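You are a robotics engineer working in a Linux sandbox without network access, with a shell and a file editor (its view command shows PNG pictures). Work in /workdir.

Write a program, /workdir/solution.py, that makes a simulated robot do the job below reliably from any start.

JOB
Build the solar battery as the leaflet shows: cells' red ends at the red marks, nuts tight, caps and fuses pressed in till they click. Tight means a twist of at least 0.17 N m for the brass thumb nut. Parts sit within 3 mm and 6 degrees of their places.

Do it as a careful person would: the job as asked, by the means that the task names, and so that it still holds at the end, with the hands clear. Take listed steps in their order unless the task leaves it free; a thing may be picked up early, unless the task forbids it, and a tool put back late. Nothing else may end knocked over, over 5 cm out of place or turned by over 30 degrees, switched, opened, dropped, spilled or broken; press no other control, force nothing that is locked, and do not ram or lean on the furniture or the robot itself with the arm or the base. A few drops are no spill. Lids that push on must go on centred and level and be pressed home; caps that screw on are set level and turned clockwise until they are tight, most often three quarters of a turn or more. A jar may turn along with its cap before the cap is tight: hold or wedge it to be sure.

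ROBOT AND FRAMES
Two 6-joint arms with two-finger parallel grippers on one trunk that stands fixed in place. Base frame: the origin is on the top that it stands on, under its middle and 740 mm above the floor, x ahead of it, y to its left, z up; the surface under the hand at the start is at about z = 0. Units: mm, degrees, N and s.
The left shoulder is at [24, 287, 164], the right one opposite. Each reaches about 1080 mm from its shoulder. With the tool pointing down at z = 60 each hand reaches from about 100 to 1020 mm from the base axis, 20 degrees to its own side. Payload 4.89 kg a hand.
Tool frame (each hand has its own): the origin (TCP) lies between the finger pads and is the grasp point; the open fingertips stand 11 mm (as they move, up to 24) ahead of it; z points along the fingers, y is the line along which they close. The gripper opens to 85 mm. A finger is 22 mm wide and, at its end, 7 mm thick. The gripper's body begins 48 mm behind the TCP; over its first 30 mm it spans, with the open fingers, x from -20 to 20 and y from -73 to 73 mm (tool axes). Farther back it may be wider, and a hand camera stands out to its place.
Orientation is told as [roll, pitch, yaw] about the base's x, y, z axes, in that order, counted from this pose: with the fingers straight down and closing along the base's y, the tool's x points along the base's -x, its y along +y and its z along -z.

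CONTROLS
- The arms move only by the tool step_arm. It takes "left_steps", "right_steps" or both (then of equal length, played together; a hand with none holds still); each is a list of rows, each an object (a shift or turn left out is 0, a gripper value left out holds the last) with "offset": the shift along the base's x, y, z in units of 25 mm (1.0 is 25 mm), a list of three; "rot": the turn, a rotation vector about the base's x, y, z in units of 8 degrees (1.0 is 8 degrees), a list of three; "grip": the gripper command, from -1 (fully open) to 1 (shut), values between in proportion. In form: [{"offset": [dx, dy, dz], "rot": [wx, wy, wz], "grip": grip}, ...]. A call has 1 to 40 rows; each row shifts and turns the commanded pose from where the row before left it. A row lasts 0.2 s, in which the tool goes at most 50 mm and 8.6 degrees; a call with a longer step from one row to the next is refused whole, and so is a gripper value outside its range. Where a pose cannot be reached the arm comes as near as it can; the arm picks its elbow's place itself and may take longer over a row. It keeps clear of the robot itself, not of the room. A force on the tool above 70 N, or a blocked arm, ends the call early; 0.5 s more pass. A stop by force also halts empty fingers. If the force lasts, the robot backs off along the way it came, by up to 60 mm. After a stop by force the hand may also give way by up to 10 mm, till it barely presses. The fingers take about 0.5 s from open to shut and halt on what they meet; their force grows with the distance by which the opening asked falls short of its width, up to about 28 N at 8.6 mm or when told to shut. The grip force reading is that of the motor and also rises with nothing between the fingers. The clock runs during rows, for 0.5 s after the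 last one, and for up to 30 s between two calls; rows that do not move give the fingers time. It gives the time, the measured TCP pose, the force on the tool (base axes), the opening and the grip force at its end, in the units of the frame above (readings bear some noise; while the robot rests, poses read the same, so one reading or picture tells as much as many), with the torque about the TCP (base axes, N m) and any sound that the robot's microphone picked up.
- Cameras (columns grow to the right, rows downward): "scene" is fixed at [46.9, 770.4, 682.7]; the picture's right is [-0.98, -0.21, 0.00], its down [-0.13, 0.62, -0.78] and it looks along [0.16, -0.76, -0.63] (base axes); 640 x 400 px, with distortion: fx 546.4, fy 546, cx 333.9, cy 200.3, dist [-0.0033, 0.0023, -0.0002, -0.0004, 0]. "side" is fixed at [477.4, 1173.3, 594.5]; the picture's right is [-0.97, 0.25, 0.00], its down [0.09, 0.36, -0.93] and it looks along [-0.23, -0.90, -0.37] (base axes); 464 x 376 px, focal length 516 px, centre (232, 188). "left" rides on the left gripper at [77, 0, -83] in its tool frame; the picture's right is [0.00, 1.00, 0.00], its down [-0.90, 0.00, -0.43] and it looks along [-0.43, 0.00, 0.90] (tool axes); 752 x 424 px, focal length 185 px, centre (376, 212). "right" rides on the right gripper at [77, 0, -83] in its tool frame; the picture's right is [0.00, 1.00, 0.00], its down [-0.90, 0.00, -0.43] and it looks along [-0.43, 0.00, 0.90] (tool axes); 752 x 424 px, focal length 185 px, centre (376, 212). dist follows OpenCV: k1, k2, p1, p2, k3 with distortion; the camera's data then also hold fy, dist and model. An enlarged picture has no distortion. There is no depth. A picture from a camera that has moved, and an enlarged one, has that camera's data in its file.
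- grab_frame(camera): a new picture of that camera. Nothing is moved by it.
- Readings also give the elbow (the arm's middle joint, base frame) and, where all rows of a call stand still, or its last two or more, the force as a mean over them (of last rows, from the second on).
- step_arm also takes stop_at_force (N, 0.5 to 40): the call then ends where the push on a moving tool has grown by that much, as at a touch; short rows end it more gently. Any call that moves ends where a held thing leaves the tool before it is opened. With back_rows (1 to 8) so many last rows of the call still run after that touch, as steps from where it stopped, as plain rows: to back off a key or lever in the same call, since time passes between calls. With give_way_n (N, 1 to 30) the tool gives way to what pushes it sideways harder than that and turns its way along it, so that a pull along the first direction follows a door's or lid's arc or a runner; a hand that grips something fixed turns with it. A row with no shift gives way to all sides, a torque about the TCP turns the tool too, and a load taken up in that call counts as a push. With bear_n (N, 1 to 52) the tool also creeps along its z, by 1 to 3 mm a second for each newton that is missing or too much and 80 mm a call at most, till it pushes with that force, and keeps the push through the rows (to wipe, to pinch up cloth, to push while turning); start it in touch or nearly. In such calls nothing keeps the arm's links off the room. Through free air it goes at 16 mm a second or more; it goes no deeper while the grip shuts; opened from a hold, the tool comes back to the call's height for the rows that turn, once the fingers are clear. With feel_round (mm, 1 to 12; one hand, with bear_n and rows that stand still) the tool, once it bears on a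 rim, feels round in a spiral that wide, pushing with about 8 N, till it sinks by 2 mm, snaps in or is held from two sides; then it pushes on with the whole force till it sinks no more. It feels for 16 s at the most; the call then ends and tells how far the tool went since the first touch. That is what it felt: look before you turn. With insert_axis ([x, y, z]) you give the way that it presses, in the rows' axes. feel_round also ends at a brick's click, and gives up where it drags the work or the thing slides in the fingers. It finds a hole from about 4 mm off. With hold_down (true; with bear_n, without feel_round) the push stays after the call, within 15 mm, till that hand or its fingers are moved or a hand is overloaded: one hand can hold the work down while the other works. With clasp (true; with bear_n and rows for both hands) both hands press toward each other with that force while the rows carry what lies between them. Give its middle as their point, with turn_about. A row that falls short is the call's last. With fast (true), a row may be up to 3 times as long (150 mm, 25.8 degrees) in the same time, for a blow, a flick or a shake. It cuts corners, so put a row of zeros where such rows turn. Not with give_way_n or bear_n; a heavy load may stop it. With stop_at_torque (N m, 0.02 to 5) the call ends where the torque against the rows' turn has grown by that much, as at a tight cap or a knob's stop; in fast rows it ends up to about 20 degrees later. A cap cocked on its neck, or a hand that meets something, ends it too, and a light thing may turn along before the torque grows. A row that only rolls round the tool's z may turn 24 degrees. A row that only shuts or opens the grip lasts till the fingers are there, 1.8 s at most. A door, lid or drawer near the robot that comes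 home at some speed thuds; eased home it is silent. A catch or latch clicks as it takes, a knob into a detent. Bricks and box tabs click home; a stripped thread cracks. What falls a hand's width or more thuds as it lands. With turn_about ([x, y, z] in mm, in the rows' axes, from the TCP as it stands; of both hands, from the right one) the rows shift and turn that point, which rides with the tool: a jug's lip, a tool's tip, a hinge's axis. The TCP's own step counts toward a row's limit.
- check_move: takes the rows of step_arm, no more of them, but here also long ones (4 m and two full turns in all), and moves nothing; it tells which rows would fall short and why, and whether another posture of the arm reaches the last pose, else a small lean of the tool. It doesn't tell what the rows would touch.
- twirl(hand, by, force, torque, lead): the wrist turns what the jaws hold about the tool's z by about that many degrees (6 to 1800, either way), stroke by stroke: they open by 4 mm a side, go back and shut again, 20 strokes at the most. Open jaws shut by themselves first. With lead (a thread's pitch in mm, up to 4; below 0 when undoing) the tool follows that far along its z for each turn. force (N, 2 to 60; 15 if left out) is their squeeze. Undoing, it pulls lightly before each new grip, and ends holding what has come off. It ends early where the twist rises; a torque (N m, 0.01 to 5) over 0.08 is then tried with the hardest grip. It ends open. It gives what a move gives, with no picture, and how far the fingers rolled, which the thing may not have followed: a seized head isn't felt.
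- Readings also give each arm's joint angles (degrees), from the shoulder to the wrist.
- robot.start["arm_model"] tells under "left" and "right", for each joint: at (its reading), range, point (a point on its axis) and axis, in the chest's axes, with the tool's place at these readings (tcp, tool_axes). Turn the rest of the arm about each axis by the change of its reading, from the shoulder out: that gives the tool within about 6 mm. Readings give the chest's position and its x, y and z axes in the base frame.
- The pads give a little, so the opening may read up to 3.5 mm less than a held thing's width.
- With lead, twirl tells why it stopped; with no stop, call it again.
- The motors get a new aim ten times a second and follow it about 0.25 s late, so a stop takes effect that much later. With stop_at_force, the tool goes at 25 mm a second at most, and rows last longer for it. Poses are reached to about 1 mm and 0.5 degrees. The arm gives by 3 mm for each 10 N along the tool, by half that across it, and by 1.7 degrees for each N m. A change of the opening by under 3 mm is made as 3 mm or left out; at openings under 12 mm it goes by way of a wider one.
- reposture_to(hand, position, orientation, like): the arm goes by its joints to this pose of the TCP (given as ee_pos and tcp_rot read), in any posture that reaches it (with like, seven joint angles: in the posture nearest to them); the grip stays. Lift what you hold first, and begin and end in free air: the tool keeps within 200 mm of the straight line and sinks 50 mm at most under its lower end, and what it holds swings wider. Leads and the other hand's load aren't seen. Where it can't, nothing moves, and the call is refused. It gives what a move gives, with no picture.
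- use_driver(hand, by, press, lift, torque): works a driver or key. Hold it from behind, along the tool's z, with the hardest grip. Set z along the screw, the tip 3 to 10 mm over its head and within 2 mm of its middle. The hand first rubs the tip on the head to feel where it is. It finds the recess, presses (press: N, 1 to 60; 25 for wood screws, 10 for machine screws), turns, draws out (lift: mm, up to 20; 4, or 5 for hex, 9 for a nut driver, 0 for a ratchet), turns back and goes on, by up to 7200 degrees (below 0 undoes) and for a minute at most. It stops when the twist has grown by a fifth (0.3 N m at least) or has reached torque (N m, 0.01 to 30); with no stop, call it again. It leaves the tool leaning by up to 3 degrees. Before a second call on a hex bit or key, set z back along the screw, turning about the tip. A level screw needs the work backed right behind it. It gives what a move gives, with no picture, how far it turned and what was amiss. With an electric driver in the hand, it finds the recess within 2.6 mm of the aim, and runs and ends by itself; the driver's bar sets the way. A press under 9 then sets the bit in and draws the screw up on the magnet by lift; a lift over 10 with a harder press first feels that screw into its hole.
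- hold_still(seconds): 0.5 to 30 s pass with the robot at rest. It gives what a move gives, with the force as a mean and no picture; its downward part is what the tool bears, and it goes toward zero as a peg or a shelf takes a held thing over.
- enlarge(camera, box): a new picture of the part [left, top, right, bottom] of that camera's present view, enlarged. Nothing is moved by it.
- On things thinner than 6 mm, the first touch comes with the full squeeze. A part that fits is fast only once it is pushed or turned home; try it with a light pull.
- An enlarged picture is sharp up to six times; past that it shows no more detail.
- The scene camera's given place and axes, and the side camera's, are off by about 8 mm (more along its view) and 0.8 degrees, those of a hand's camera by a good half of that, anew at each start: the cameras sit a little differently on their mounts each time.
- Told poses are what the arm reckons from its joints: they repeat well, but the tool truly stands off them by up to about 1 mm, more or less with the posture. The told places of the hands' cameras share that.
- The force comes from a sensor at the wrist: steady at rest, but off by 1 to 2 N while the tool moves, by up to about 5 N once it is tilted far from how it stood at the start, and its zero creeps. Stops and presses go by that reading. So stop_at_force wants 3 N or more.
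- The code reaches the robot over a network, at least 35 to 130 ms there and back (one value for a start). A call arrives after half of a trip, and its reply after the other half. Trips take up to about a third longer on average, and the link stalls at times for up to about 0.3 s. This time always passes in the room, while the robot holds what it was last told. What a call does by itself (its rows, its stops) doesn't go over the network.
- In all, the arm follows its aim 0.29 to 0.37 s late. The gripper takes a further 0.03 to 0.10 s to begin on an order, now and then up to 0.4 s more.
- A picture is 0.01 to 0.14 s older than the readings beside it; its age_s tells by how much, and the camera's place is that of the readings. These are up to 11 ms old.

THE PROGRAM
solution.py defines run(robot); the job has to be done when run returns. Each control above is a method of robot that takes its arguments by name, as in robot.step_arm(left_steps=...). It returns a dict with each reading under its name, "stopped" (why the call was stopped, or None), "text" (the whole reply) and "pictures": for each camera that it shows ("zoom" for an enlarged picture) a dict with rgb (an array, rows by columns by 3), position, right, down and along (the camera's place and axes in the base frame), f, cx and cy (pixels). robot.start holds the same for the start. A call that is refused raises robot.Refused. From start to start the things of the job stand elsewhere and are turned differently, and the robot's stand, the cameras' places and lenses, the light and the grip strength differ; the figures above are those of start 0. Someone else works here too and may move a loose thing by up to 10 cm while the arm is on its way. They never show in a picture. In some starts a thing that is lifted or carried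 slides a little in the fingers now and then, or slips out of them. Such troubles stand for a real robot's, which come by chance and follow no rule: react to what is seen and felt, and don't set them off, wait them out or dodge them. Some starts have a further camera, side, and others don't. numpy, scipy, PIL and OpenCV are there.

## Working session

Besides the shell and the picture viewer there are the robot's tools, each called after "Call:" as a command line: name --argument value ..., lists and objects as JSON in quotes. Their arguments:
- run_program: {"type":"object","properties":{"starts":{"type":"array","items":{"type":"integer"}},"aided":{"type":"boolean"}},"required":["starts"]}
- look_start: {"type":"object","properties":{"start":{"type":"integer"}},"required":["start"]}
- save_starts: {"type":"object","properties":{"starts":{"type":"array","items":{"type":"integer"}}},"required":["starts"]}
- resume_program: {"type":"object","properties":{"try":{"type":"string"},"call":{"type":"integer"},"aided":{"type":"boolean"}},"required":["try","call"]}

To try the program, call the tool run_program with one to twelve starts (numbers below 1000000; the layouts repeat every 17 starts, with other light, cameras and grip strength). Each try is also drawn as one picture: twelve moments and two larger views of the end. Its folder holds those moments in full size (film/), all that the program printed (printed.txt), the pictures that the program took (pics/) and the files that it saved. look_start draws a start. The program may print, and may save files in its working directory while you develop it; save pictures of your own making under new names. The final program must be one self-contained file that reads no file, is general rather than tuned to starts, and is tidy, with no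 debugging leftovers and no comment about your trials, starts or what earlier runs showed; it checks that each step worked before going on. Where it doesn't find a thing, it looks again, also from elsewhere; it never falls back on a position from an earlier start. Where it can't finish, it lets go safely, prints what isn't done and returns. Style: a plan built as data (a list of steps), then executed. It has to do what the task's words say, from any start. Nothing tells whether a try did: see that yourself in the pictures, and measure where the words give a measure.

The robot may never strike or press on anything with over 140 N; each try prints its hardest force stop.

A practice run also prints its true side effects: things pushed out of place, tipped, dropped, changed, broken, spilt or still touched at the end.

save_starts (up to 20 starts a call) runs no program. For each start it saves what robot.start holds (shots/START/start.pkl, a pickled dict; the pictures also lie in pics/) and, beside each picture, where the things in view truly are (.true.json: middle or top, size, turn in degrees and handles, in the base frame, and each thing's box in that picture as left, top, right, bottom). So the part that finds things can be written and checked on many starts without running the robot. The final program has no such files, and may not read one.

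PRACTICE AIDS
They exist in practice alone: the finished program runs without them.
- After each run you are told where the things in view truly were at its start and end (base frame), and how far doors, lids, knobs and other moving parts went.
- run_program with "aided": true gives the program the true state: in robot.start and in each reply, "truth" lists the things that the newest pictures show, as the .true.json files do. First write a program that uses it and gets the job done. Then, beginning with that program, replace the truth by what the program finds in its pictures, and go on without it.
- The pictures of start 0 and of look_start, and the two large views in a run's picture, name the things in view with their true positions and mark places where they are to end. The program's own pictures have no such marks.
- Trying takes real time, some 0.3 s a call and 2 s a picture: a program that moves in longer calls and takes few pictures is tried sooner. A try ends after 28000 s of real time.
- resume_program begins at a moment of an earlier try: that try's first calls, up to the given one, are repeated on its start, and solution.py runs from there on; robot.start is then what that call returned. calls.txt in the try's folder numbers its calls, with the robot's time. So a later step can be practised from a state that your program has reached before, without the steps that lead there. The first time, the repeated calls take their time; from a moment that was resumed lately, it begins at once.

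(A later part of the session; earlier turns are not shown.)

View /workdir/view/m.png

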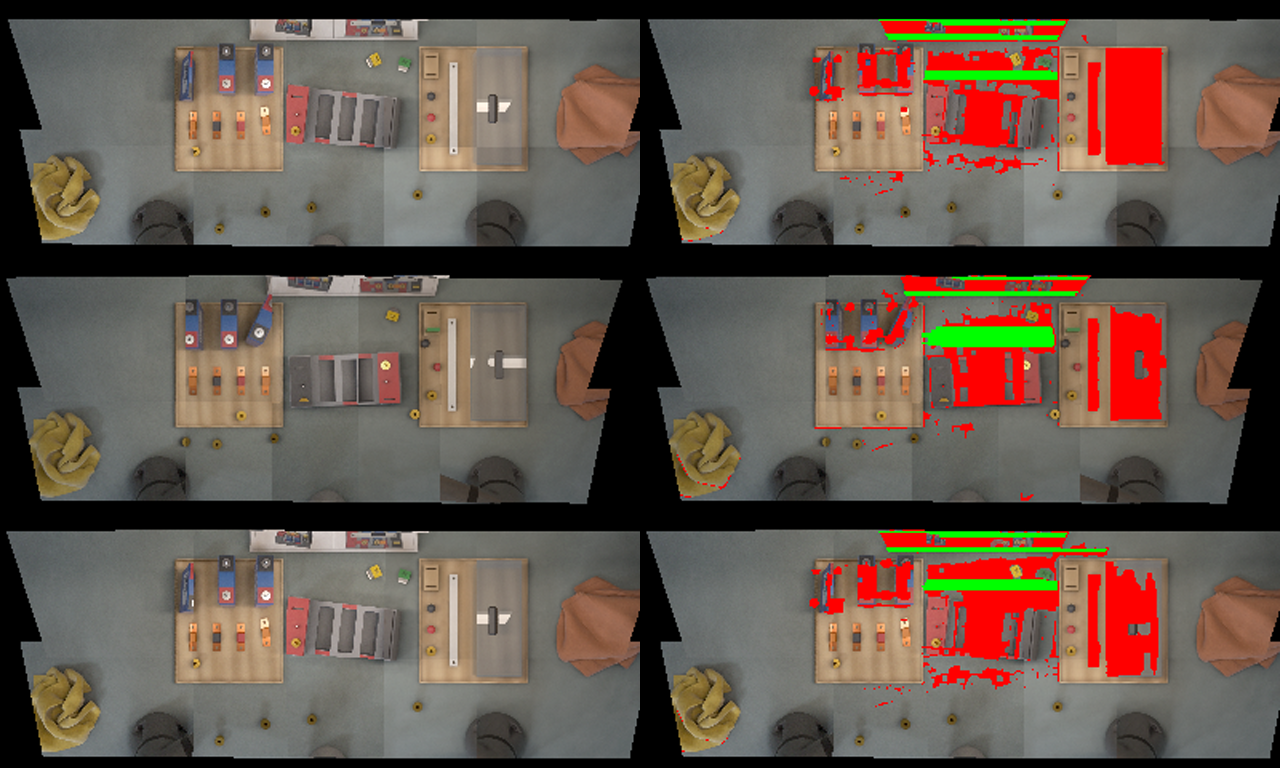

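```bash
cd /workdir/dev && wc -l src/*.py && sed -n 1,200p src/40_room.py && cat t42.py
```

```text
    75 src/00_head.py
   206 src/10_parts.py
   188 src/20_arm.py
   560 src/30_vision.py
   407 src/40_room.py
   209 src/50_bench.py
   322 src/60_job.py
  1967 total
# ---------------------------------------------------------------- room to move

class Relief:
    """The height of things over a patch of the table, also when they are thickened by some margins."""

    def __init__(self, things, low, high, pitch, margins):
        self.low, self.pitch = np.array(low[:2], float), pitch
        self.shape = np.ceil((np.array(high[:2]) - self.low) / pitch).astype(int)
        heights = np.zeros(self.shape, np.float32)
        for thing in things:
            back = inverse(thing.pose)
            for solid in thing.part.solids:
                cells = self.cells(apply(thing.pose, solid.corners))
                (x0, y0), (x1, y1) = cells.min(0), cells.max(0) + 1
                if solid.half[2] > PAINT and x1 - x0 > 1 and y1 - y0 > 1:
                    places = np.moveaxis(np.mgrid[x0:x1, y0:y1, :1][..., 0], 0, -1) * pitch + [*self.low, 500]
                    drop = cast([solid], apply(back, places), np.broadcast_to(-back[:3, 2], places.shape))[0]
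                    heights[x0:x1, y0:y1] = np.maximum(heights[x0:x1, y0:y1], 500 - drop)
        sizes = [2 * round(margin / pitch) + 1 for margin in margins]
        self.levels = [cv2.dilate(heights, cv2.getStructuringElement(cv2.MORPH_ELLIPSE, (size, size))) for size in sizes]

    def cells(self, points):
        return np.clip(np.rint((points[..., :2] - self.low) / self.pitch).astype(int), 0, self.shape - 1)

    def headroom(self, points):
        """For each margin, how far the points lie above the things."""
        cells = self.cells(points)
        flat = cells[..., 0] * self.shape[1] + cells[..., 1]
        return np.array([points[..., 2] - level.ravel()[flat] for level in self.levels])


class Table:
    """What a survey shows besides the parts: where the table is bare, the trays and the leaflet."""
    PITCH = 4

    def __init__(self, views):
        self.grid = np.moveaxis(np.mgrid[0:700:self.PITCH, -1100:1300:self.PITCH, 6:7][..., 0], 0, -1).astype(float)
        self.elbow_room = self.PITCH * cv2.distanceTransform(self.seen(views, "table", (1, 1)), cv2.DIST_L2, 3)
        self.fixtures, self.back = [], 560
        for patch in self.patches(self.seen(views, "wood", (5, 5)), 8000):
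            (x, y), (length, width), angle = cv2.minAreaRect(patch.astype(np.float32))
            rims = [box("any", (5, width + 2, 10.5), side * (length - 3) / 2) for side in (-1, 1)]
            rims += [box("any", (length + 2, 5, 10.5), 0, side * (width - 3) / 2) for side in (-1, 1)]
            self.fixtures.append(Thing(Part("tray", [box("any", (length, width, 6))] + rims), shift(x, y) @ turn(Z, angle)))
        strips = self.patches(self.seen(views, "paper", (1, 70)) * (self.grid[..., 0] > 450), 1000)
        for patch in sorted(strips, key=lambda strip: strip[:, 0].min())[:1]:
            self.back = patch[:, 0].min()
            sheet = Part("leaflet", [box("any", (300, np.ptp(patch[:, 1]) + 20, 8), 150, 0, -4)])
            self.fixtures.append(Thing(sheet, shift(self.back, (patch[:, 1].min() + patch[:, 1].max()) / 2) @ turn(Y, -50)))

    def seen(self, views, colour, least):
        """Where some view shows the colour, in patches of at least that many cells each way."""
        mask = np.uint8(np.max([view.likeness_at(self.grid, colour) > 0.5 for view in views], 0))
        mask = cv2.morphologyEx(mask, cv2.MORPH_CLOSE, np.ones((3, 3)))
        return cv2.morphologyEx(mask, cv2.MORPH_OPEN, np.ones(least))

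    def patches(self, mask, least_area):
        _, labels, stats, _ = cv2.connectedComponentsWithStats(np.uint8(mask))
        areas = stats[1:, cv2.CC_STAT_AREA] * self.PITCH ** 2
        return [self.grid[labels == index + 1][:, :2] for index in np.argsort(-areas) if areas[index] > least_area]

    def level(self, point):
        """The height of the tray or of the table under a point."""
        return 6 * any(fills(fixture, point * [1, 1, 0] + 3 * Z) for fixture in self.fixtures)

    def free_spots(self, thing, others, goal):
        """Places, some way apart, where the thing would have the bare table to itself, each with a cost."""
        spots, room = self.grid[::5, ::5].reshape(-1, 3) * [1, 1, 0], self.elbow_room[::5, ::5].ravel()
        for other in others:
            local = apply(inverse(other.pose), spots + other.centre * Z) - other.part.centre
            apart = norm(np.maximum(abs(local) - np.ptp(other.part.corners, axis=0) / 2, 0))
            room = np.minimum(room, apart - 0.4 * other.corners[:, 2].max())
        room, away = room - thing.part.radius, norm(spots - thing.centre)
        usable = (spots[:, 0] > 100) & (spots[:, 0] < self.back - 20) & (room > 15) & (away > 50)
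        costs = np.maximum(50 - room, 0) / 25 + away / 800 + norm(spots - goal) / 250
        chosen = []
        for index in np.flatnonzero(usable)[np.argsort(costs[usable])]:
            if len(chosen) < 10 and all(norm(spots[index] - place) > 90 for place, _ in chosen):
                chosen.append((spots[index], costs[index]))
        return chosen


class Room:
    """Where the arms may go: clear of themselves, the walls and the fixed cameras. While one works, the other stands aside."""
    STANDS = ((65, 380), (95, 300), (45, 330), (30, 400), (15, 400), (0, 400), (-15, 400))
    UNDER_SHOULDER = ((150, 165, 195, 225), (70, 88, 112, 999))

    def __init__(self, robot, arms):
        self.arms = arms
        self.cameras = np.array([picture["position"] for name, picture in robot.start["pictures"].items()
                                 if name in ("scene", "side")])
        self.sides = (min(arms[1].pose[1, 3] - 470, -520), max(arms[0].pose[1, 3] + 250, 900))
        self.stands = {}
        self.mind([])

    def mind(self, things):
        """Notes how far each arm may swing outward before its shoulder meets one of the things, and where it can stand aside."""
        points = np.vstack([0 * X] + [edge_points(thing) for thing in things])
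        for arm in self.arms:
            out = (points - arm.root)[:, :2] * [1, arm.side]
            out = out[points[:, 2] > np.interp(norm(out), *self.UNDER_SHOULDER)]
            arm.most_swing = 60 + np.degrees(np.arctan2(out[:, 1], out[:, 0])).min(initial=180)
            stands = np.array([shift(*arm.root[:2]) @ turn(Z, arm.side * swing) @ shift(reach, -arm.side * arm.wrist_offset, 270)
                               @ turn(Z, -arm.side * swing / 2) @ TOOL_DOWN for swing, reach in self.STANDS])
            free = arm.posture(stands)[2] & (self.leeway(arm, arm.balls(stands)) >= 5)
            self.stands[arm] = stands[free][:3] if free.any() else stands[-1:]

    def other(self, arm):
        return self.arms[arm is self.arms[0]]

    def leeway(self, arm, balls):
        """For each pose, how far the arm is from coming too near itself or the room."""
        limb, radii = balls[:, LIMB], BALL_RADII[LIMB]
        return np.min([gaps(balls, balls, HAND, TRUNK) - 20,
                       (limb[..., 1] - radii).min(1) - self.sides[0], self.sides[1] - (limb[..., 1] + radii).max(1),
                       730 - (limb[..., 0] + radii).max(1),
                       (norm(limb[..., :2] - [-40, 0]) - radii).min(1) - 35,
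                       (norm(limb[:, :, None] - self.cameras).min(2) - radii).min(1) - 70], 0)

    def passing(self, arm, balls):
        """For each stand of the other arm and each pose, how far the arm is from coming too near it."""
        other = self.other(arm)
        return np.array([gaps(balls, stand, OUTER) - 28 for stand in other.balls(self.stands[other])])

    def strain(self, arm, tools):
        """A cost for each tool pose: small where the arm is at ease, infinite where it can't or mustn't be."""
        angles, corners, in_reach = arm.posture(tools)
        balls = arm.balls(tools)
        room = np.minimum(self.leeway(arm, balls), self.passing(arm, balls).max(0))
        cost = (np.clip(1 - room / 30, 0, 1) + np.clip(3 - room / 2, 0, 3) + np.clip(abs(angles[:, 3]) - 140, 0, 30) / 60
                + np.clip(norm(corners[:, -1] - arm.root) - 680, 0, 200) / 150)
        for tool, penalty in arm.shunned:
            along = (norm(tools[:, :3, 3] - tool[:3, 3]) < 20) & (angle_between(tools[:, :3, 2], tool[:3, 2]) < 10)
            cost += np.where(along, np.where(angle_between(tools[:, :3, 0], tool[:3, 0]) < 25, penalty, min(penalty / 5, 2)), 0)
        return np.where(in_reach & (room > 0), cost, np.inf)

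    def way(self, arm, start, end):
        """Poses that lead from start to end, if need be by a bow round the arm's own column or away from the wall."""
        direct = arm.path(start, end)
        middle = direct[len(direct) // 2 - 1]
        outward = unit((middle[:3, 3] - arm.root) * [1, 1, 0])
        vias = [shift(*bow * outward) @ middle for bow in (0, -60, 60, -130, 130, -220)]
        ways = np.array([arm.path(start, via, 6) + arm.path(via, end, 6) for via in vias])
        return ways[np.isinf(self.strain(arm, ways.reshape(-1, 4, 4))).reshape(len(ways), -1).sum(1).argmin()]

    def stand_for(self, arm, tools):
        """The stand at which the other arm leaves the most room for these poses."""
        other = self.other(arm)
        room = np.minimum(self.passing(arm, arm.balls(np.array(tools))).min(1), 25)
        return self.stands[other][np.argmax(room + [4 * other.is_at(stand) for stand in self.stands[other]])]


# ---------------------------------------------------------------- choosing grips

def tip_height(tools, openings):
    """The height of the fingertips' lowest corner at each tool pose."""
    across, closing, along, height = np.moveaxis(tools[..., 2, :], -1, 0)
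    return height + fingertip(openings) * along - 11 * abs(across) - (openings / 2 + 7) * abs(closing)


@functools.lru_cache(None)
def grips_of(part):
    """Ways to hold a part: the tool's poses in the part's frame, the widths, and costs for the poorer holds."""
    grips = []
    for number, pinch in enumerate(part.pinches):
        faces, closing = pinch.faces, np.eye(3)[pinch.axis]
        width, area = 2 * faces.half[pinch.axis], 4 * faces.half.prod() / faces.half[pinch.axis]
        face = np.insert(list(itertools.product(np.linspace(-0.95, 0.95, 20), repeat=2)), pinch.axis, 0, 1) * faces.half
        face[:, 1] *= 0.2 if faces.round else 1
        pads = np.array(list(itertools.product(np.linspace(-11, 11, 7), (-width / 2 - 3, width / 2 + 3), (0, -4, -8, -12, -16))))
        turns = [(turn(Z, spin), np.eye(4)) for spin in range(0, 360, 15)] if faces.round else \
            [(np.eye(4), turn(Z, spin)) for spin in (0, 180)]
        pitch = 2 if faces.round or area > 500 else 1
        for slant in range(0, 360, 15):
            along = apply(turn(closing, slant), -X if pinch.axis == 2 else -Z)
            axes, extent = np.c_[np.cross(closing, along), closing, along], abs(along) @ faces.half
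            offsets = np.arange(-10, 11, 2.5 * pitch) if slant % 90 else [0]
            depths = np.arange(4.5, np.clip(2 * extent - 1.9, 7, 17), pitch)
            tips = np.array([(offset, 0, depth - extent) for offset in offsets for depth in depths])
            relative = face @ axes - tips[:, None]
            held = (relative[..., 2] < 0) & (abs(relative[..., 0]) < 11)
            hold = held.mean(1) * area
            costs = (3 * np.maximum(1 - hold / min(0.7 * area, 300), 0) + 0.3 * number + pinch.risk
                     + abs(held @ face @ axes[:, 0]) / np.maximum(held.sum(1), 1) / 8)
            points = faces.centre + (tips[:, None] + pads) @ axes.T
            free = ((part.corners - faces.centre) @ along).min() > tips[:, 2] - 48
            for solid in part.solids:
                free &= (abs(points - solid.centre) > solid.half + 1.5).any(2).all(1)
            for index in np.flatnonzero(free & (hold > min(45, 0.4 * area))):
                tool = pose(faces.centre + axes @ (tips[index] - fingertip(width) * Z), axes)
                grips += [(before @ tool @ after, width, costs[index]) for before, after in turns]
    return tuple(np.array(each) for each in zip(*grips))


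def edge_points(thing):
    return apply(thing.pose, np.vstack([solid_edges(solid, 999 * X, 2)[0] for solid in thing.part.solids]))


@functools.lru_cache(None)
def hand_points(opening):
from tr import *
ims=[]
for n in sys.argv[1:]:
    R=Run(n); V=[R.view(i) for i in range(next(i for i,v in enumerate(R.V) if v['by']!='sweep'))]; T=Table(V); print(n,T.back)
    g=T.grid; im=np.zeros(g.shape,np.uint8); best=np.full(g.shape[:2],1e9)
    for v in V:
        p=v.project(g); d=np.where(v.contains(p),norm(g-v.eye),1e9); c=v.sample(p).astype(np.uint8); m=d<best; im[m]=c[m]; best[m]=d[m]
    im=gam(im); b=im.copy(); b[T.seen(V,'paper',(1,1))>0]=(0,0,255); b[T.seen(V,'paper',(1,70))>0]=(0,255,0)
    ims+=[np.ascontiguousarray(x[:160,80:480][::-1,::-1]) for x in (im,b)]
mont(ims,2,'/workdir/view/m.png',1.6,['']*len(ims))
```

```bash
cd /workdir/dev && cat src/30_vision.py
```

```text
# ---------------------------------------------------------------- seeing

# For each colour, one or two ranges of hue, saturation and brightness (its logarithm, against the table's).
EVERY = (-999, 999)
COLOURS = {
    "any": [(EVERY, EVERY, EVERY)],
    "clear": [(EVERY, (-1, 0.45), EVERY)],
    "steel": [(EVERY, (-1, 0.35), EVERY)],
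    "grey": [(EVERY, (-1, 0.3), EVERY)],
    "white": [(EVERY, (-1, 0.26), (0.42, 9))],
    "black": [((-80, 25), (0.05, 0.3), (-9, 0.0)), (EVERY, (-1, 0.4), (-9, -0.45))],
    "red": [((-18, 15), (0.5, 9), EVERY)],
    "orange": [((17, 39), (0.72, 9), EVERY)],
    "copper": [((17, 39), (0.68, 9), EVERY), ((22, 60), (0.12, 1), (0.88, 9))],
    "brass": [((38, 64), (0.68, 1.9), EVERY), ((44, 70), (0.25, 1), (0.85, 9))],
    "yellow": [((41, 66), (0.95, 9), EVERY), ((36, 60), (0.45, 1.2), (0.62, 9))],
    "green": [((62, 165), (0.3, 9), EVERY), ((55, 165), (0.12, 1), (0.25, 9))],
    "blue": [((-170, -115), (0.35, 9), EVERY), ((-170, -55), (0.13, 1), EVERY)],
    "wood": [((20, 42), (0.3, 0.66), (0, 0.95))],
    "paper": [((-90, 45), (0.04, 0.3), (0.1, 9)), (EVERY, (-1, 0.26), (0.42, 9))],
    "table": [(EVERY, (-1, 0.09), (-0.5, 0.35))],
}
COLOUR_NUMBER = {name: number for number, name in enumerate(COLOURS)}
COLOUR_RANGES = np.array([(ranges * 2)[:2] for ranges in COLOURS.values()], np.float32)
TELLING = COLOUR_NUMBER["white"]
NOTHING = -1
SURE = 0.45
LIKELY = 0.27


def camera_frame(picture):
    return pose(picture["position"], np.array([picture["right"], picture["down"], picture["along"]]).T)


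def cast(solids, origins, rays):
    """For rays in the solids' frame: how far each goes to the first solid, and that solid's number."""
    rays = np.where(abs(rays) < 1e-6, 1e-6, rays).astype(np.float32)
    (dx, dy, dz), (ox, oy, oz) = np.moveaxis(rays, -1, 0), np.moveaxis(origins.astype(np.float32), -1, 0)
    per_x, per_y, per_z, per_flat = 1 / dx, 1 / dy, 1 / dz, 1 / (dx * dx + dy * dy)
    distance, number = np.full(dx.shape, np.inf, np.float32), np.full(dx.shape, NOTHING)
    for index, solid in enumerate(solids):
        (cx, cy, cz), (hx, hy, hz) = solid.centre.tolist(), solid.half.tolist()
        x, y, z = cx - ox, cy - oy, cz - oz
        if solid.round:
            middle = (x * dx + y * dy) * per_flat
            inside = (hx * hx - (x * dy - y * dx) ** 2 * per_flat) * per_flat
            chord = np.copysign(np.sqrt(abs(inside)), inside)
            near, far = middle - chord, middle + chord
        else:
            at_x, at_y, span_x, span_y = x * per_x, y * per_y, hx * abs(per_x), hy * abs(per_y)
            near, far = np.maximum(at_x - span_x, at_y - span_y), np.minimum(at_x + span_x, at_y + span_y)
        at_z, span_z = z * per_z, hz * abs(per_z)
        near, far = np.maximum(near, at_z - span_z), np.minimum(far, at_z + span_z)
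        hit = (near < far) & (near > 0) & (near < distance)
        distance[hit], number[hit] = near[hit], index
    return distance, number


def first_hits(things, eye, rays):
    """For rays from the eye: the distance, the thing's number, the solid's number and the colour of what they meet."""
    distance = np.full(len(rays), np.inf)
    owner, solid, colour = np.full((3, len(rays)), NOTHING)
    for index, thing in enumerate(things):
        offset = thing.centre - eye
        near = np.flatnonzero(offset @ offset - (rays @ offset) ** 2 < thing.part.radius ** 2)
        if len(near):
            reach, number = cast(thing.part.solids, apply(inverse(thing.pose), eye), rays[near] @ thing.pose[:3, :3])
            hit = reach < distance[near]
            near, number = near[hit], number[hit]
            distance[near], owner[near], solid[near] = reach[hit], index, number
            colour[near] = np.array([COLOUR_NUMBER[each.colour] for each in thing.part.solids])[number]
    return distance, owner, solid, colour


def solid_edges(solid, eye, spacing):
    """Points and directions along a solid's edges and, for a cylinder, along its outline as seen from the eye."""
    def stations(half):
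        count = int(np.clip(2 * half / spacing, 2 + 2 * (half > 6), 14))
        return (np.arange(count) + 0.5) * 2 / count - 1

    levels = (np.sign(solid.centre[2]),) if solid.half[2] < PAINT else (1, -1)
    if solid.round:
        spin = np.linspace(0, 2 * np.pi, int(np.clip(2 * np.pi * solid.half[0] / spacing, 8, 24)), endpoint=False)
        edges = [(np.c_[np.cos(spin), np.sin(spin), 0 * spin + z], np.c_[-np.sin(spin), np.cos(spin), 0 * spin])
                 for z in levels]
        away = (eye - solid.centre)[:2]
        bearing, graze = np.arctan2(away[1], away[0]), np.arccos(min(1, solid.half[0] / norm(away)))
        lines = [(2, (np.cos(bearing + side), np.sin(bearing + side), 0)) for side in (-graze, graze)]
    else:
        edges = []
        lines = [(axis, side * (Y, X)[axis] + z * Z) for axis in (0, 1) for side in (-1, 1) for z in levels]
        lines += [(2, (x, y, 0)) for x in (-1, 1) for y in (-1, 1)]
    for axis, middle in lines:
        if solid.half[axis] > 1.5:
            along, direction = stations(solid.half[axis]), np.eye(3)[axis]
            edges.append((middle + np.outer(along, direction), np.tile(direction, (len(along), 1))))
    return solid.centre + solid.half * np.vstack([each[0] for each in edges]), np.vstack([each[1] for each in edges])


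class View:
    """A picture of a hand's camera, with the pose that the hand had."""

    def __init__(self, arm, picture):
        self.arm, self.tool, self.rgb = arm, arm.pose, picture["rgb"]
        self.focal, self.middle = picture["f"], np.array([picture["cx"], picture["cy"]]) - 0.5
        self.size = np.array(self.rgb.shape[1::-1])
        self.hand = Thing(gripper(round(arm.width)), self.tool)
        self.maps = {}

    @property
    def frame(self):
        return self.tool @ self.arm.mount

    @property
    def eye(self):
        return self.frame[:3, 3]

    def project(self, points):
        local = apply(inverse(self.frame), points)
        return self.middle + self.focal * local[..., :2] / np.maximum(local[..., 2:], 1e-3)

    def rays(self, pixels):
        flat = (pixels - self.middle) / self.focal
        return unit(np.concatenate([flat, np.ones_like(flat[..., :1])], -1)) @ self.frame[:3, :3].T

    def on_level(self, pixels, height):
        rays = self.rays(pixels)
        return self.eye + rays * (height - self.eye[2]) / np.minimum(rays[..., 2:], -0.05)

    def scale(self, points):
        """Pixels to the millimetre at the points."""
        return self.focal / np.maximum(apply(inverse(self.frame), points)[..., 2], 1)

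    def contains(self, pixels, margin=0):
        return ((pixels >= margin) & (pixels <= self.size - 1 - margin)).all(-1)

    def sample(self, pixels):
        """The colours at a two-dimensional array of pixels."""
        return cv2.remap(self.rgb, pixels.astype(np.float32), None, cv2.INTER_LINEAR,
                         borderMode=cv2.BORDER_REPLICATE).astype(np.float32)

    def tones(self, rgb):
        """Hue, saturation and brightness of colours, with the camera's cast and gain taken out."""
        red, green, blue = np.moveaxis(np.log((rgb + 6) / (self.arm.table_colour + 6)), -1, 0)
        a, b = red - (green + blue) / 2, 0.866 * (green - blue)
        return np.stack([np.degrees(np.arctan2(b, a)), np.hypot(a, b), np.maximum(np.maximum(red, green), blue)], -1)

    def colour_map(self, colour):
        """The likeness to a colour, from 0 to 255, at half the picture's size."""
        if colour not in self.maps:
            tones = self.tones(cv2.pyrDown(self.rgb).astype(np.float32))
            self.maps[colour] = np.uint8(255 * likeness(tones, COLOUR_NUMBER[colour]))
        return self.maps[colour]

    def likeness_at(self, points, colour):
        """The likeness to a colour at a two-dimensional array of points; 0 beyond the picture."""
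        return cv2.remap(self.colour_map(colour), np.float32(self.project(points) / 2), None, cv2.INTER_LINEAR) / 255

    def blobs(self, colour):
        """The middle pixel and the area in square millimetres of each patch of a colour."""
        mask = cv2.morphologyEx(np.uint8(self.colour_map(colour) > 127), cv2.MORPH_OPEN, np.ones((2, 2)))
        _, _, stats, middles = cv2.connectedComponentsWithStats(mask, connectivity=4)
        pixels = 2 * middles[1:] - 1
        return zip(pixels, 4 * stats[1:, cv2.CC_STAT_AREA] / self.scale(self.on_level(pixels, 20)) ** 2)


def likeness(tones, colour):
    """From 0 to 1: how well the tones suit the colour (a number, or an array of numbers)."""
    best = 0
    for ranges in np.moveaxis(COLOUR_RANGES[colour], -3, 0):
        match = 1
        for index, softness in enumerate((8, 0.08, 0.16)):
            outside = np.maximum(ranges[..., index, 0] - tones[..., index], tones[..., index] - ranges[..., index, 1])
            match = match * np.clip(0.5 - outside / softness, 0, 1)
        best = np.maximum(best, match)
    return best


class Outline:
    """The edges that a view should show of a group of things, kept in the frame of the group's first thing."""

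    def __init__(self, view, group, others):
        self.view = view
        eye, scene = view.eye, group + others + [view.hand]
        points, directions, owners = [], [], []
        for index, thing in enumerate(group):
            local_eye, spacing = apply(inverse(thing.pose), eye), np.clip(max(each.part.radius for each in group) / 12, 2.2, 8)
            for number, solid in enumerate(thing.part.solids):
                on, along = solid_edges(solid, local_eye, spacing)
                points.append(apply(thing.pose, on))
                directions.append(along @ thing.pose[:3, :3].T)
                owners.append(np.tile([index, number], (len(on), 1)))
        points, directions, owners = np.vstack(points), np.vstack(directions), np.vstack(owners)
        keep = view.contains(view.project(points), 3) & (norm(np.cross(directions, unit(points - eye))) > 0.25)
        points, directions, owners = points[keep], directions[keep], owners[keep]
        across = unit(np.cross(directions, points - eye))
        sides = np.array([unit(points + side * across - eye) for side in (-0.5, 0.5)])
        depth, owner, solid, colour = (each.reshape(2, -1) for each in first_hits(scene, eye, sides.reshape(-1, 3)))
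        depth = depth - norm(points - eye)
        own = (owner == owners[:, 0]) & (solid == owners[:, 1]) & (abs(depth) < 3)
        step = (depth > 3).any(0) | (colour[0] != colour[1])
        crease = own.all(0) & (abs(depth.sum(0)) > 0.4)
        keep = own.any(0) & (depth > -3).all(0) & (step | crease) & (owner < len(scene) - 1).all(0)
        bevels = np.array([group[index].part.solids[number].bevel for index, number in owners])
        axes = np.array([thing.pose[:3, :3] for thing in group])[owners[:, 0]]
        inward = across * (own[1] * 1 - own[0])[:, None] * (abs(across[:, None] @ axes).sum(-1) - 1)
        points = points + bevels[:, None] * inward
        back = inverse(group[0].pose)
        self.points, self.directions = apply(back, points[keep]), directions[keep] @ back[:3, :3].T
        self.colours = colour[:, keep]
        self.weights = np.where(step & (colour[0] != colour[1]), 1, np.where(own.all(0) & (bevels > 0), 0.1, 0.4))[keep]

    def measure(self, frame, reach):
        """Looks up to reach mm to either side of each edge for the picture's edge."""
        view = self.view
        points, directions = apply(frame, self.points), self.directions @ frame[:3, :3].T
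        pixels = view.project(points)
        along = unit(view.project(points + 0.5 * directions) - pixels)
        across = along[:, ::-1] * [1, -1]
        across *= np.sign(np.sum(across * (view.project(points + np.cross(directions, unit(points - view.eye))) - pixels), 1))[:, None]
        span = max(reach * np.median(view.scale(points)), 2.0)
        pitch = max(0.5, span / 12)
        lag = max(1, round(1.5 / pitch))
        count = int(span / pitch) + 1
        offsets = np.arange(-count - 2 * lag, count + 2 * lag + 1) * pitch
        line = pixels[:, None] + offsets[:, None] * across[:, None]
        rgb = sum(view.sample(line + side * along[:, None]) for side in (-2.4, -1.2, 0, 1.2, 2.4)) / 5
        level = np.log(rgb + 25)
        contrast = norm(level[:, 3 * lag:-lag] - level[:, lag:-3 * lag])
        tones = view.tones(rgb)
        fits = []
        for side, part in enumerate((tones[:, :-4 * lag], tones[:, 4 * lag:])):
            mine, other = self.colours[side], self.colours[1 - side]
            foreign = (mine == NOTHING) & (other >= TELLING)
            fit = likeness(part, np.where(foreign, other, np.maximum(mine, 0))[:, None])
            fits.append(np.where(foreign[:, None], 1 - 0.7 * fit, fit))
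        offsets = offsets[2 * lag:-2 * lag]
        merit = np.sqrt(contrast) * (0.25 + fits[0] * fits[1]) * np.exp(-0.5 * (offsets / span) ** 2)
        peak = (contrast[:, 1:-1] >= contrast[:, :-2]) & (contrast[:, 1:-1] > contrast[:, 2:])
        best, row = (merit[:, 1:-1] * peak).argmax(1) + 1, np.arange(len(points))
        before, top, after = (contrast[row, best + each] for each in (-1, 0, 1))
        offset = offsets[best] + pitch * np.clip(0.5 * (before - after) / np.minimum(before + after - 2 * top, -1e-6), -1, 1)
        self.found = pixels + offset[:, None] * across
        self.strength = np.clip((top - 0.04) / 0.08, 0, 1) * peak[row, best - 1] * view.contains(self.found, 2)
        self.agreement = (fits[0] * fits[1])[row, best]

    def misses(self, frame):
        """How far each edge lies from the plane through the eye and its picture; also the points and planes."""
        points, directions = apply(frame, self.points), self.directions @ frame[:3, :3].T
        planes = unit(np.cross(directions, self.view.rays(self.found)))
        return np.sum(planes * (points - self.view.eye), 1), points, planes

    def equations(self, frame, tolerance):
        """Weighted rows of the least squares for a step of the group and a step of the camera on the tool."""
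        misses, points, planes = self.misses(frame)
        weights = self.weights * self.strength * (0.3 + 0.7 * self.agreement) / (1 + (misses / tolerance) ** 2)
        noise = np.hypot(0.2, 0.4 / np.median(self.view.scale(points)))
        weights = np.sqrt(weights * min(1, 60 / len(points))) / noise
        back, degree = self.view.tool[:3, :3], np.radians(1)
        rows = np.c_[planes, degree * np.cross(points - frame[:3, 3], planes), -planes @ back,
                     degree * np.cross(planes, points - self.view.eye) @ back]
        return rows * weights[:, None], -misses * weights

    def support(self, frame):
        """The weight of the edges that the picture bears out, and that of all edges."""
        misses, points, _ = self.misses(frame)
        near = np.exp(-0.5 * (misses / np.hypot(0.6, 0.8 / self.view.scale(points))) ** 2)
        return np.array([np.sum(self.weights * self.strength * near * (0.3 + 0.7 * self.agreement)), self.weights.sum()])
< truncated lines 269-273 >
...s) >= 12]


def fit(group, views, others, play, reaches=(3, 1.5, 1), axes=np.eye(3)):
    """Moves a rigid group of things onto the views' edges; tells whether the views bear it out there.

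    play: by how much the group may be off, as three shifts and three turns along the axes given.
    """
    lead = group[0]
    start, riders = lead.pose, [inverse(lead.pose) @ thing.pose for thing in group]
    stiffness = np.kron(np.eye(2), axes.T) / np.array(play)[:, None]
    for number, reach in enumerate(reaches):
        if number == 0 or reaches[number - 1] > 2:
            outlines = outlines_of(group, views, others)
        if not outlines:
            lead.support = 0.0
            return False
        for outline in outlines:
            outline.measure(lead.pose, reach)
        for tolerance in (reach / 2, reach / 3, reach / 3):
            rows, wants = zip(*(outline.equations(lead.pose, tolerance) for outline in outlines))
            rows = np.vstack([each[:, :6] for each in rows] + [stiffness])
            wants = np.concatenate(wants + (stiffness @ step_between(lead.pose, start),))
            lead.pose = moved(lead.pose, np.linalg.solve(rows.T @ rows, rows.T @ wants))
        for thing, rider in zip(group[1:], riders[1:]):
            thing.pose = lead.pose @ rider
    borne, lead.weight = sum(outline.support(lead.pose) for outline in outlines)
    lead.support = borne / lead.weight
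    return lead.support > SURE


def table_colour(pictures):
    """The most common colour in the pictures."""
    pixels = np.log(np.vstack([cv2.resize(rgb, (94, 53), interpolation=cv2.INTER_AREA).reshape(-1, 3) for rgb in pictures]) + 6.0)
    tones = np.c_[pixels[:, 0] - pixels[:, 1], pixels[:, 2] - pixels[:, 1], pixels[:, 1] / 8]
    seeds = tones[::len(tones) // 150]
    alike = norm(seeds[:, None] - tones[::5]) < 0.035
    return np.float32(np.exp(np.median(pixels[::5][alike[alike.sum(1).argmax()]], 0)) - 6)


@functools.lru_cache(None)
def skin(part):
    """For each telling colour of a part: points on its bare surface, and their normals scaled by their areas."""
    patches = {}
    for solid in part.solids:
        if COLOUR_NUMBER[solid.colour] < TELLING:
            continue
        pitch = max(2.5, np.sort(solid.half)[1] / 3)
        stations = [(np.arange(count) + 0.5) * 2 / count - 1 for count in np.clip(2 * solid.half // pitch, 1, 50)]
        for axis, side in itertools.product(range(3), (-1, 1)):
            grid = np.array(list(itertools.product(*[[side] if each == axis else stations[each] for each in range(3)])))
            normals = np.tile(side * np.eye(3)[axis] * 4 * solid.half.prod() / solid.half[axis] / len(grid), (len(grid), 1))
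            if solid.round and axis == 2:
                grid, normals = grid[norm(grid[:, :2]) < 1], normals[norm(grid[:, :2]) < 1]
            elif solid.round:
                grid[:, :2] = unit(grid[:, :2])
                normals = grid * [1, 1, 0] * norm(normals)[:, None] * np.pi / 4
            points = solid.centre + solid.half * grid
            bare = cast(part.solids, points + unit(normals), -unit(normals))[0] > 1 - PAINT / 2
            for other in part.solids:
                bare &= (other is solid) | (abs(points + unit(normals) - other.centre) > other.half).any(1)
            patches.setdefault(solid.colour, []).append(np.c_[points, normals][bare])
    return {colour: np.hsplit(np.vstack(each), 2) for colour, each in patches.items()}


def colour_merit(part, poses, views):
    """For each pose: the area that shows the part's colours less the area that doesn't, and the worst colour's share."""
    turned = np.swapaxes(poses[:, :3, :3], 1, 2)
    areas, matches = np.zeros((2, len(skin(part)), len(poses)))
    for index, (colour, (points, normals)) in enumerate(skin(part).items()):
        points, normals = points @ turned + poses[:, None, :3, 3], normals @ turned
        for view in views:
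            seen = np.maximum(np.sum(normals * unit(view.eye - points), -1), 0) * view.contains(view.project(points))
            areas[index] += seen.sum(1)
            matches[index] += np.sum(seen * view.likeness_at(points, colour), 1)
    shares = np.where(areas >= 0.12 * areas.sum(0), matches / (areas + 1), 1)
    return np.sum(matches - 0.5 * areas, 0), shares.min(0)


def climb(part, start, views, steps, halvings=3):
    """Improves a pose's colour merit by trying the steps (shift and turn) in blends, and halving them when none helps."""
    blends = np.array(list(itertools.product((0, -1, 1), repeat=len(steps)))) @ steps
    for _ in range(4 * halvings):
        poses = np.tile(start, (len(blends), 1, 1))
        turns = Rotation.from_rotvec(blends[:, 3:], degrees=True).as_matrix()
        poses[:, :3, :3] = turns @ start[:3, :3]
        poses[:, :3, 3] = apply(start, part.centre) + blends[:, :3] - poses[:, :3, :3] @ part.centre
        merit, share = colour_merit(part, poses, views)
        start = poses[merit.argmax()]
        if merit.max() - merit[0] < 0.01 * abs(merit[0]):
            blends, halvings = blends / 2, halvings - 1
            if not halvings:
                break
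    return start, merit.max(), share[merit.argmax()]


def resting(part, up):
    """The part's pose when it rests at the origin with that axis up."""
    tipped = turn(np.cross(up, Z), 90) if up[2] == 0 else turn(X, 90 - 90 * up[2])
    return shift(*-apply(tipped, part.centre)[:2], -apply(tipped, part.corners)[:, 2].min()) @ tipped


def strides(part):
    """Steps that suit the part's size: two along the table, one about the vertical and one upward."""
    length = 2.5 + part.radius / 20
    return np.diag([length, length, 3, 0, 0, min(200 / part.radius, 10)])[[0, 1, 5, 2]]


def guesses(part, view, pixel, spot, levels):
    """Poses in which the part would show the spot of colour at that pixel."""
    for up, level in itertools.product(part.rests, levels):
        rest = shift(z=level) @ resting(part, up)
        on_axis = up[2] != 0 and not spot[:2].any()
        poses = np.array([turn(Z, spin) @ rest for spin in np.arange(0, 360 / part.symmetry if on_axis else 360, 15)])
        spots = poses[:, :3, :3] @ spot + poses[:, :3, 3]
        poses[:, :3, 3] += view.on_level(pixel, spots[0, 2]) - spots
        merit, share = colour_merit(part, poses, [view])
        peaks = np.flatnonzero((merit >= np.roll(merit, 1)) & (merit >= np.roll(merit, -1)) & (share > 0.3))
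        for peak in peaks[np.argsort(-merit[peaks])][:4]:
            best, worth, share_there = climb(part, poses[peak], [view], strides(part)[:3], 2)
            if share_there > 0.45 and worth > 0:
                yield best


def inner_points(thing):
    corners = thing.corners
    return (corners[::2] + corners[1::2] + thing.centre) / 3


def hidden(points, arm, tool, others):
    """The share of the points that things or the arm itself hide from its camera when the tool has that pose."""
    eye, links = (tool @ arm.mount)[:3, 3], slice(WRIST.start)
    rays, balls = unit(points - eye), arm.balls(tool[None])[0, links] - eye
    along = np.clip(rays @ balls.T, 0, norm(points - eye)[:, None])
    behind_arm = (norm(along[..., None] * rays[:, None] - balls) < BALL_RADII[links] - 5).any(1)
    return np.mean(behind_arm | (first_hits(others, eye, rays)[0] < norm(points - eye) - 12))


def best_views(points, views, others, count=3):
    """The views that show the points largest, taken from different places."""
    worth = np.array([view.contains(view.project(points), 4).mean() for view in views])
    for index in np.flatnonzero(worth):
        view = views[index]
        shown = worth[index] * (1 - hidden(points, view.arm, view.tool, others + [view.hand]))
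        worth[index] = shown ** 2 * view.scale(points.mean(0))
    chosen = []
    for index in np.argsort(-worth):
        if worth[index] > 0.15 * worth.max() and all(norm(views[index].eye - view.eye) > 30 for view in chosen):
            chosen.append(views[index])
    return chosen[:count]


def standing(thing):
    """How well a fitted thing explains its pictures; upright poses get the benefit of the doubt."""
    return (thing.support - SURE / 2) * thing.weight ** 0.5 * (1.1 - thing.tilt / 900)


def distinct(part, poses):
    """The poses without those in which the part looks as in an earlier one."""
    kept = []
    for frame in poses:
        spins = frame @ turns_of(part)
        if all(norm(apply(other, part.corners) - corners).max() > 2 + part.radius / 20
               for other in kept for corners in (apply(spin, part.corners) for spin in spins)):
            kept.append(frame)
    return kept


def fills(thing, point):
    local = apply(inverse(thing.pose), point)
    return any((abs(local - solid.centre) < solid.half).all() for solid in thing.part.solids if solid.colour != "clear")


def slanted(part, frame):
    """The pose, and the same tipped a little each way about the part's two level axes."""
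    centre = apply(frame, part.centre)
    axes = frame[:3, np.argsort(abs(frame[2, :3]))[:2]].T
    return [frame] + [shift(*centre) @ turn(axis, angle) @ shift(*-centre) @ frame for axis in axes for angle in (-16, 16)]


def doubt(thing, views, others, levels):
    """Marks a fitted thing down for wrong colours, for floating off the levels and for lying inside another."""
    bottom = thing.corners[:, 2].min()
    possible = min(levels) - 7 < bottom < max(levels) + 11 and not any(fills(each, thing.centre) for each in others)
    thing.support *= possible * min(1, colour_merit(thing.part, thing.pose[None], views)[1][0] / 0.55)
    thing.weight *= np.interp(min(abs(bottom - level) for level in levels), (3, 6), (1, 0.55))


def best_fit(part, poses, views, others, tries, levels):
    """The part in the best of the poses that the guesses lead to, or None. It is tried level first, then aslant."""
    best = Thing(part, np.eye(4))
    for freedom, play in ((3, (6, 6, 4, 0.1, 0.1, 8)), (4, (6, 6, 4, 8, 8, 8)))[:len(views)]:
        climbed = sorted((climb(part, each, views, strides(part)[:freedom]) for each in poses), key=lambda each: -each[1])
        poses = distinct(part, [each for each, merit, _ in climbed if merit > 0.5 * max(climbed[0][1], 0)])
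        things = [Thing(part, each) for each in poses[:tries]]
        for thing in things:
            fit([thing], views, others, play, (4, 2.5, 2, 1.5, 1))
            doubt(thing, views, others, levels)
        things.sort(key=standing, reverse=True)
        if things and things[0].support > best.support + 0.07:
            best = things[0]
        if not 0.3 < best.support < 0.8:
            break
        poses = [each for thing in things[:tries // 3] for each in slanted(part, thing.pose)]
    return best if best.support > SURE else None


def levels_behind(view, pixel, others, levels):
    """The heights on which a thing seen at that pixel may rest; none if a known thing accounts for the colour there."""
    ray = view.rays(pixel[None])
    distance, owner, _, colour = (each[0] for each in first_hits(others + [view.hand], view.eye, ray))
    if owner == NOTHING:
        return levels
    point = view.eye + distance * ray
    return () if view.likeness_at(point[None], list(COLOURS)[colour])[0, 0] > 0.2 else (point[0, 2],)


def search(part, views, known, levels, tries=4):
    """Things of that kind in the views, other than the known ones.

    levels(view, pixel): the heights on which a thing seen there may rest; none where nothing is looked for.
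    """
    patches = [(order, -area, view, pixel, spot) for order, (colour, spot) in enumerate(part.spots) for view in views
               for pixel, area in view.blobs(colour)
               if 50 < area < 4 * part.radius ** 2 and levels(view, pixel)]
    found = []
    for _, _, view, pixel, spot in sorted(patches, key=lambda patch: patch[:2]):
        others = known + found
        heights = levels_behind(view, pixel, others, levels(view, pixel))
        if heights:
            poses = list(guesses(part, view, pixel, np.array(spot), heights))
            chosen = poses and best_views(np.vstack([inner_points(Thing(part, each))[::3] for each in poses]), views, others)
            thing = best_fit(part, poses, chosen, others, tries, heights) if chosen else None
            twins = [other for other in found if thing and overlap(thing, other)]
            if thing and all(standing(thing) > standing(twin) for twin in twins):
                found = [other for other in found if other not in twins] + [thing]
    return found


def overlap(a, b):
    """Whether two things would fill the same room."""
    def holds(one, other):
        offset = other.centre - one.centre
        offset[2] -= np.clip(offset[2], -8, 8)
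        return (abs(offset @ one.pose[:3, :3]) < np.ptp(one.part.corners, axis=0) / 2 + 2).all()

    return holds(a, b) or holds(b, a)


def identify(families, views, known, levels, tries=4):
    """The things in the views, other than the known ones. Within a family, the best fit to a patch of colour wins."""
    found = []
    for family in families:
        rivals = [thing for part in family for thing in search(part, views, known + found, levels, tries)]
        for thing in sorted(rivals, key=standing, reverse=True):
            if not any(overlap(thing, other) for other in found):
                found.append(thing)
    return found


def calibrate(arm, views, base):
    """Corrects the camera's place on the tool so that views from several sides agree on where the base stands.

    Tells whether they do.
    """
    told, level = arm.mount, base.pose
    stiffness = np.diag(1 / np.array([30, 30, 0.5, 0.1, 0.1, 10, 4, 4, 4, 0.5, 0.5, 0.5]))
    singly = [Thing(BASE, climb(BASE, base.pose, [view], strides(BASE)[:3])[0]) for view in views]
    if not all(fit([thing], [view], [], (8, 8, 4, 1, 1, 3), (6, 3, 1.5)) for thing, view in zip(singly, views)):
        return False
    if np.ptp([thing.centre[:2] for thing in singly], axis=0).max() > 20:
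        return False
    frames = [thing.pose for thing in singly]
    for tolerances in ((20, 10, 3, 1), (0.7, 0.4), (0.3, 0.3)):
        outlines = [Outline(view, [Thing(BASE, frame)], []) for view, frame in zip(views, frames)]
        for outline, frame in zip(outlines, frames):
            outline.measure(frame, 1.2)
        for tolerance in tolerances:
            rows, wants = zip(*(outline.equations(base.pose, tolerance) for outline in outlines))
            prior = np.r_[step_between(base.pose, level), step_between(arm.mount, told)]
            rows, wants = np.vstack(rows + (stiffness,)), np.concatenate(wants + (stiffness @ prior,))
            step = np.linalg.solve(rows.T @ rows, rows.T @ wants)
            base.pose, arm.mount = moved(base.pose, step[:6]), moved(arm.mount, step[6:])
        frames = [base.pose] * len(views)
    if all(np.divide(*outline.support(base.pose)) > 0.55 for outline in outlines):
        return True
    base.pose, arm.mount = level, told
    return False
```

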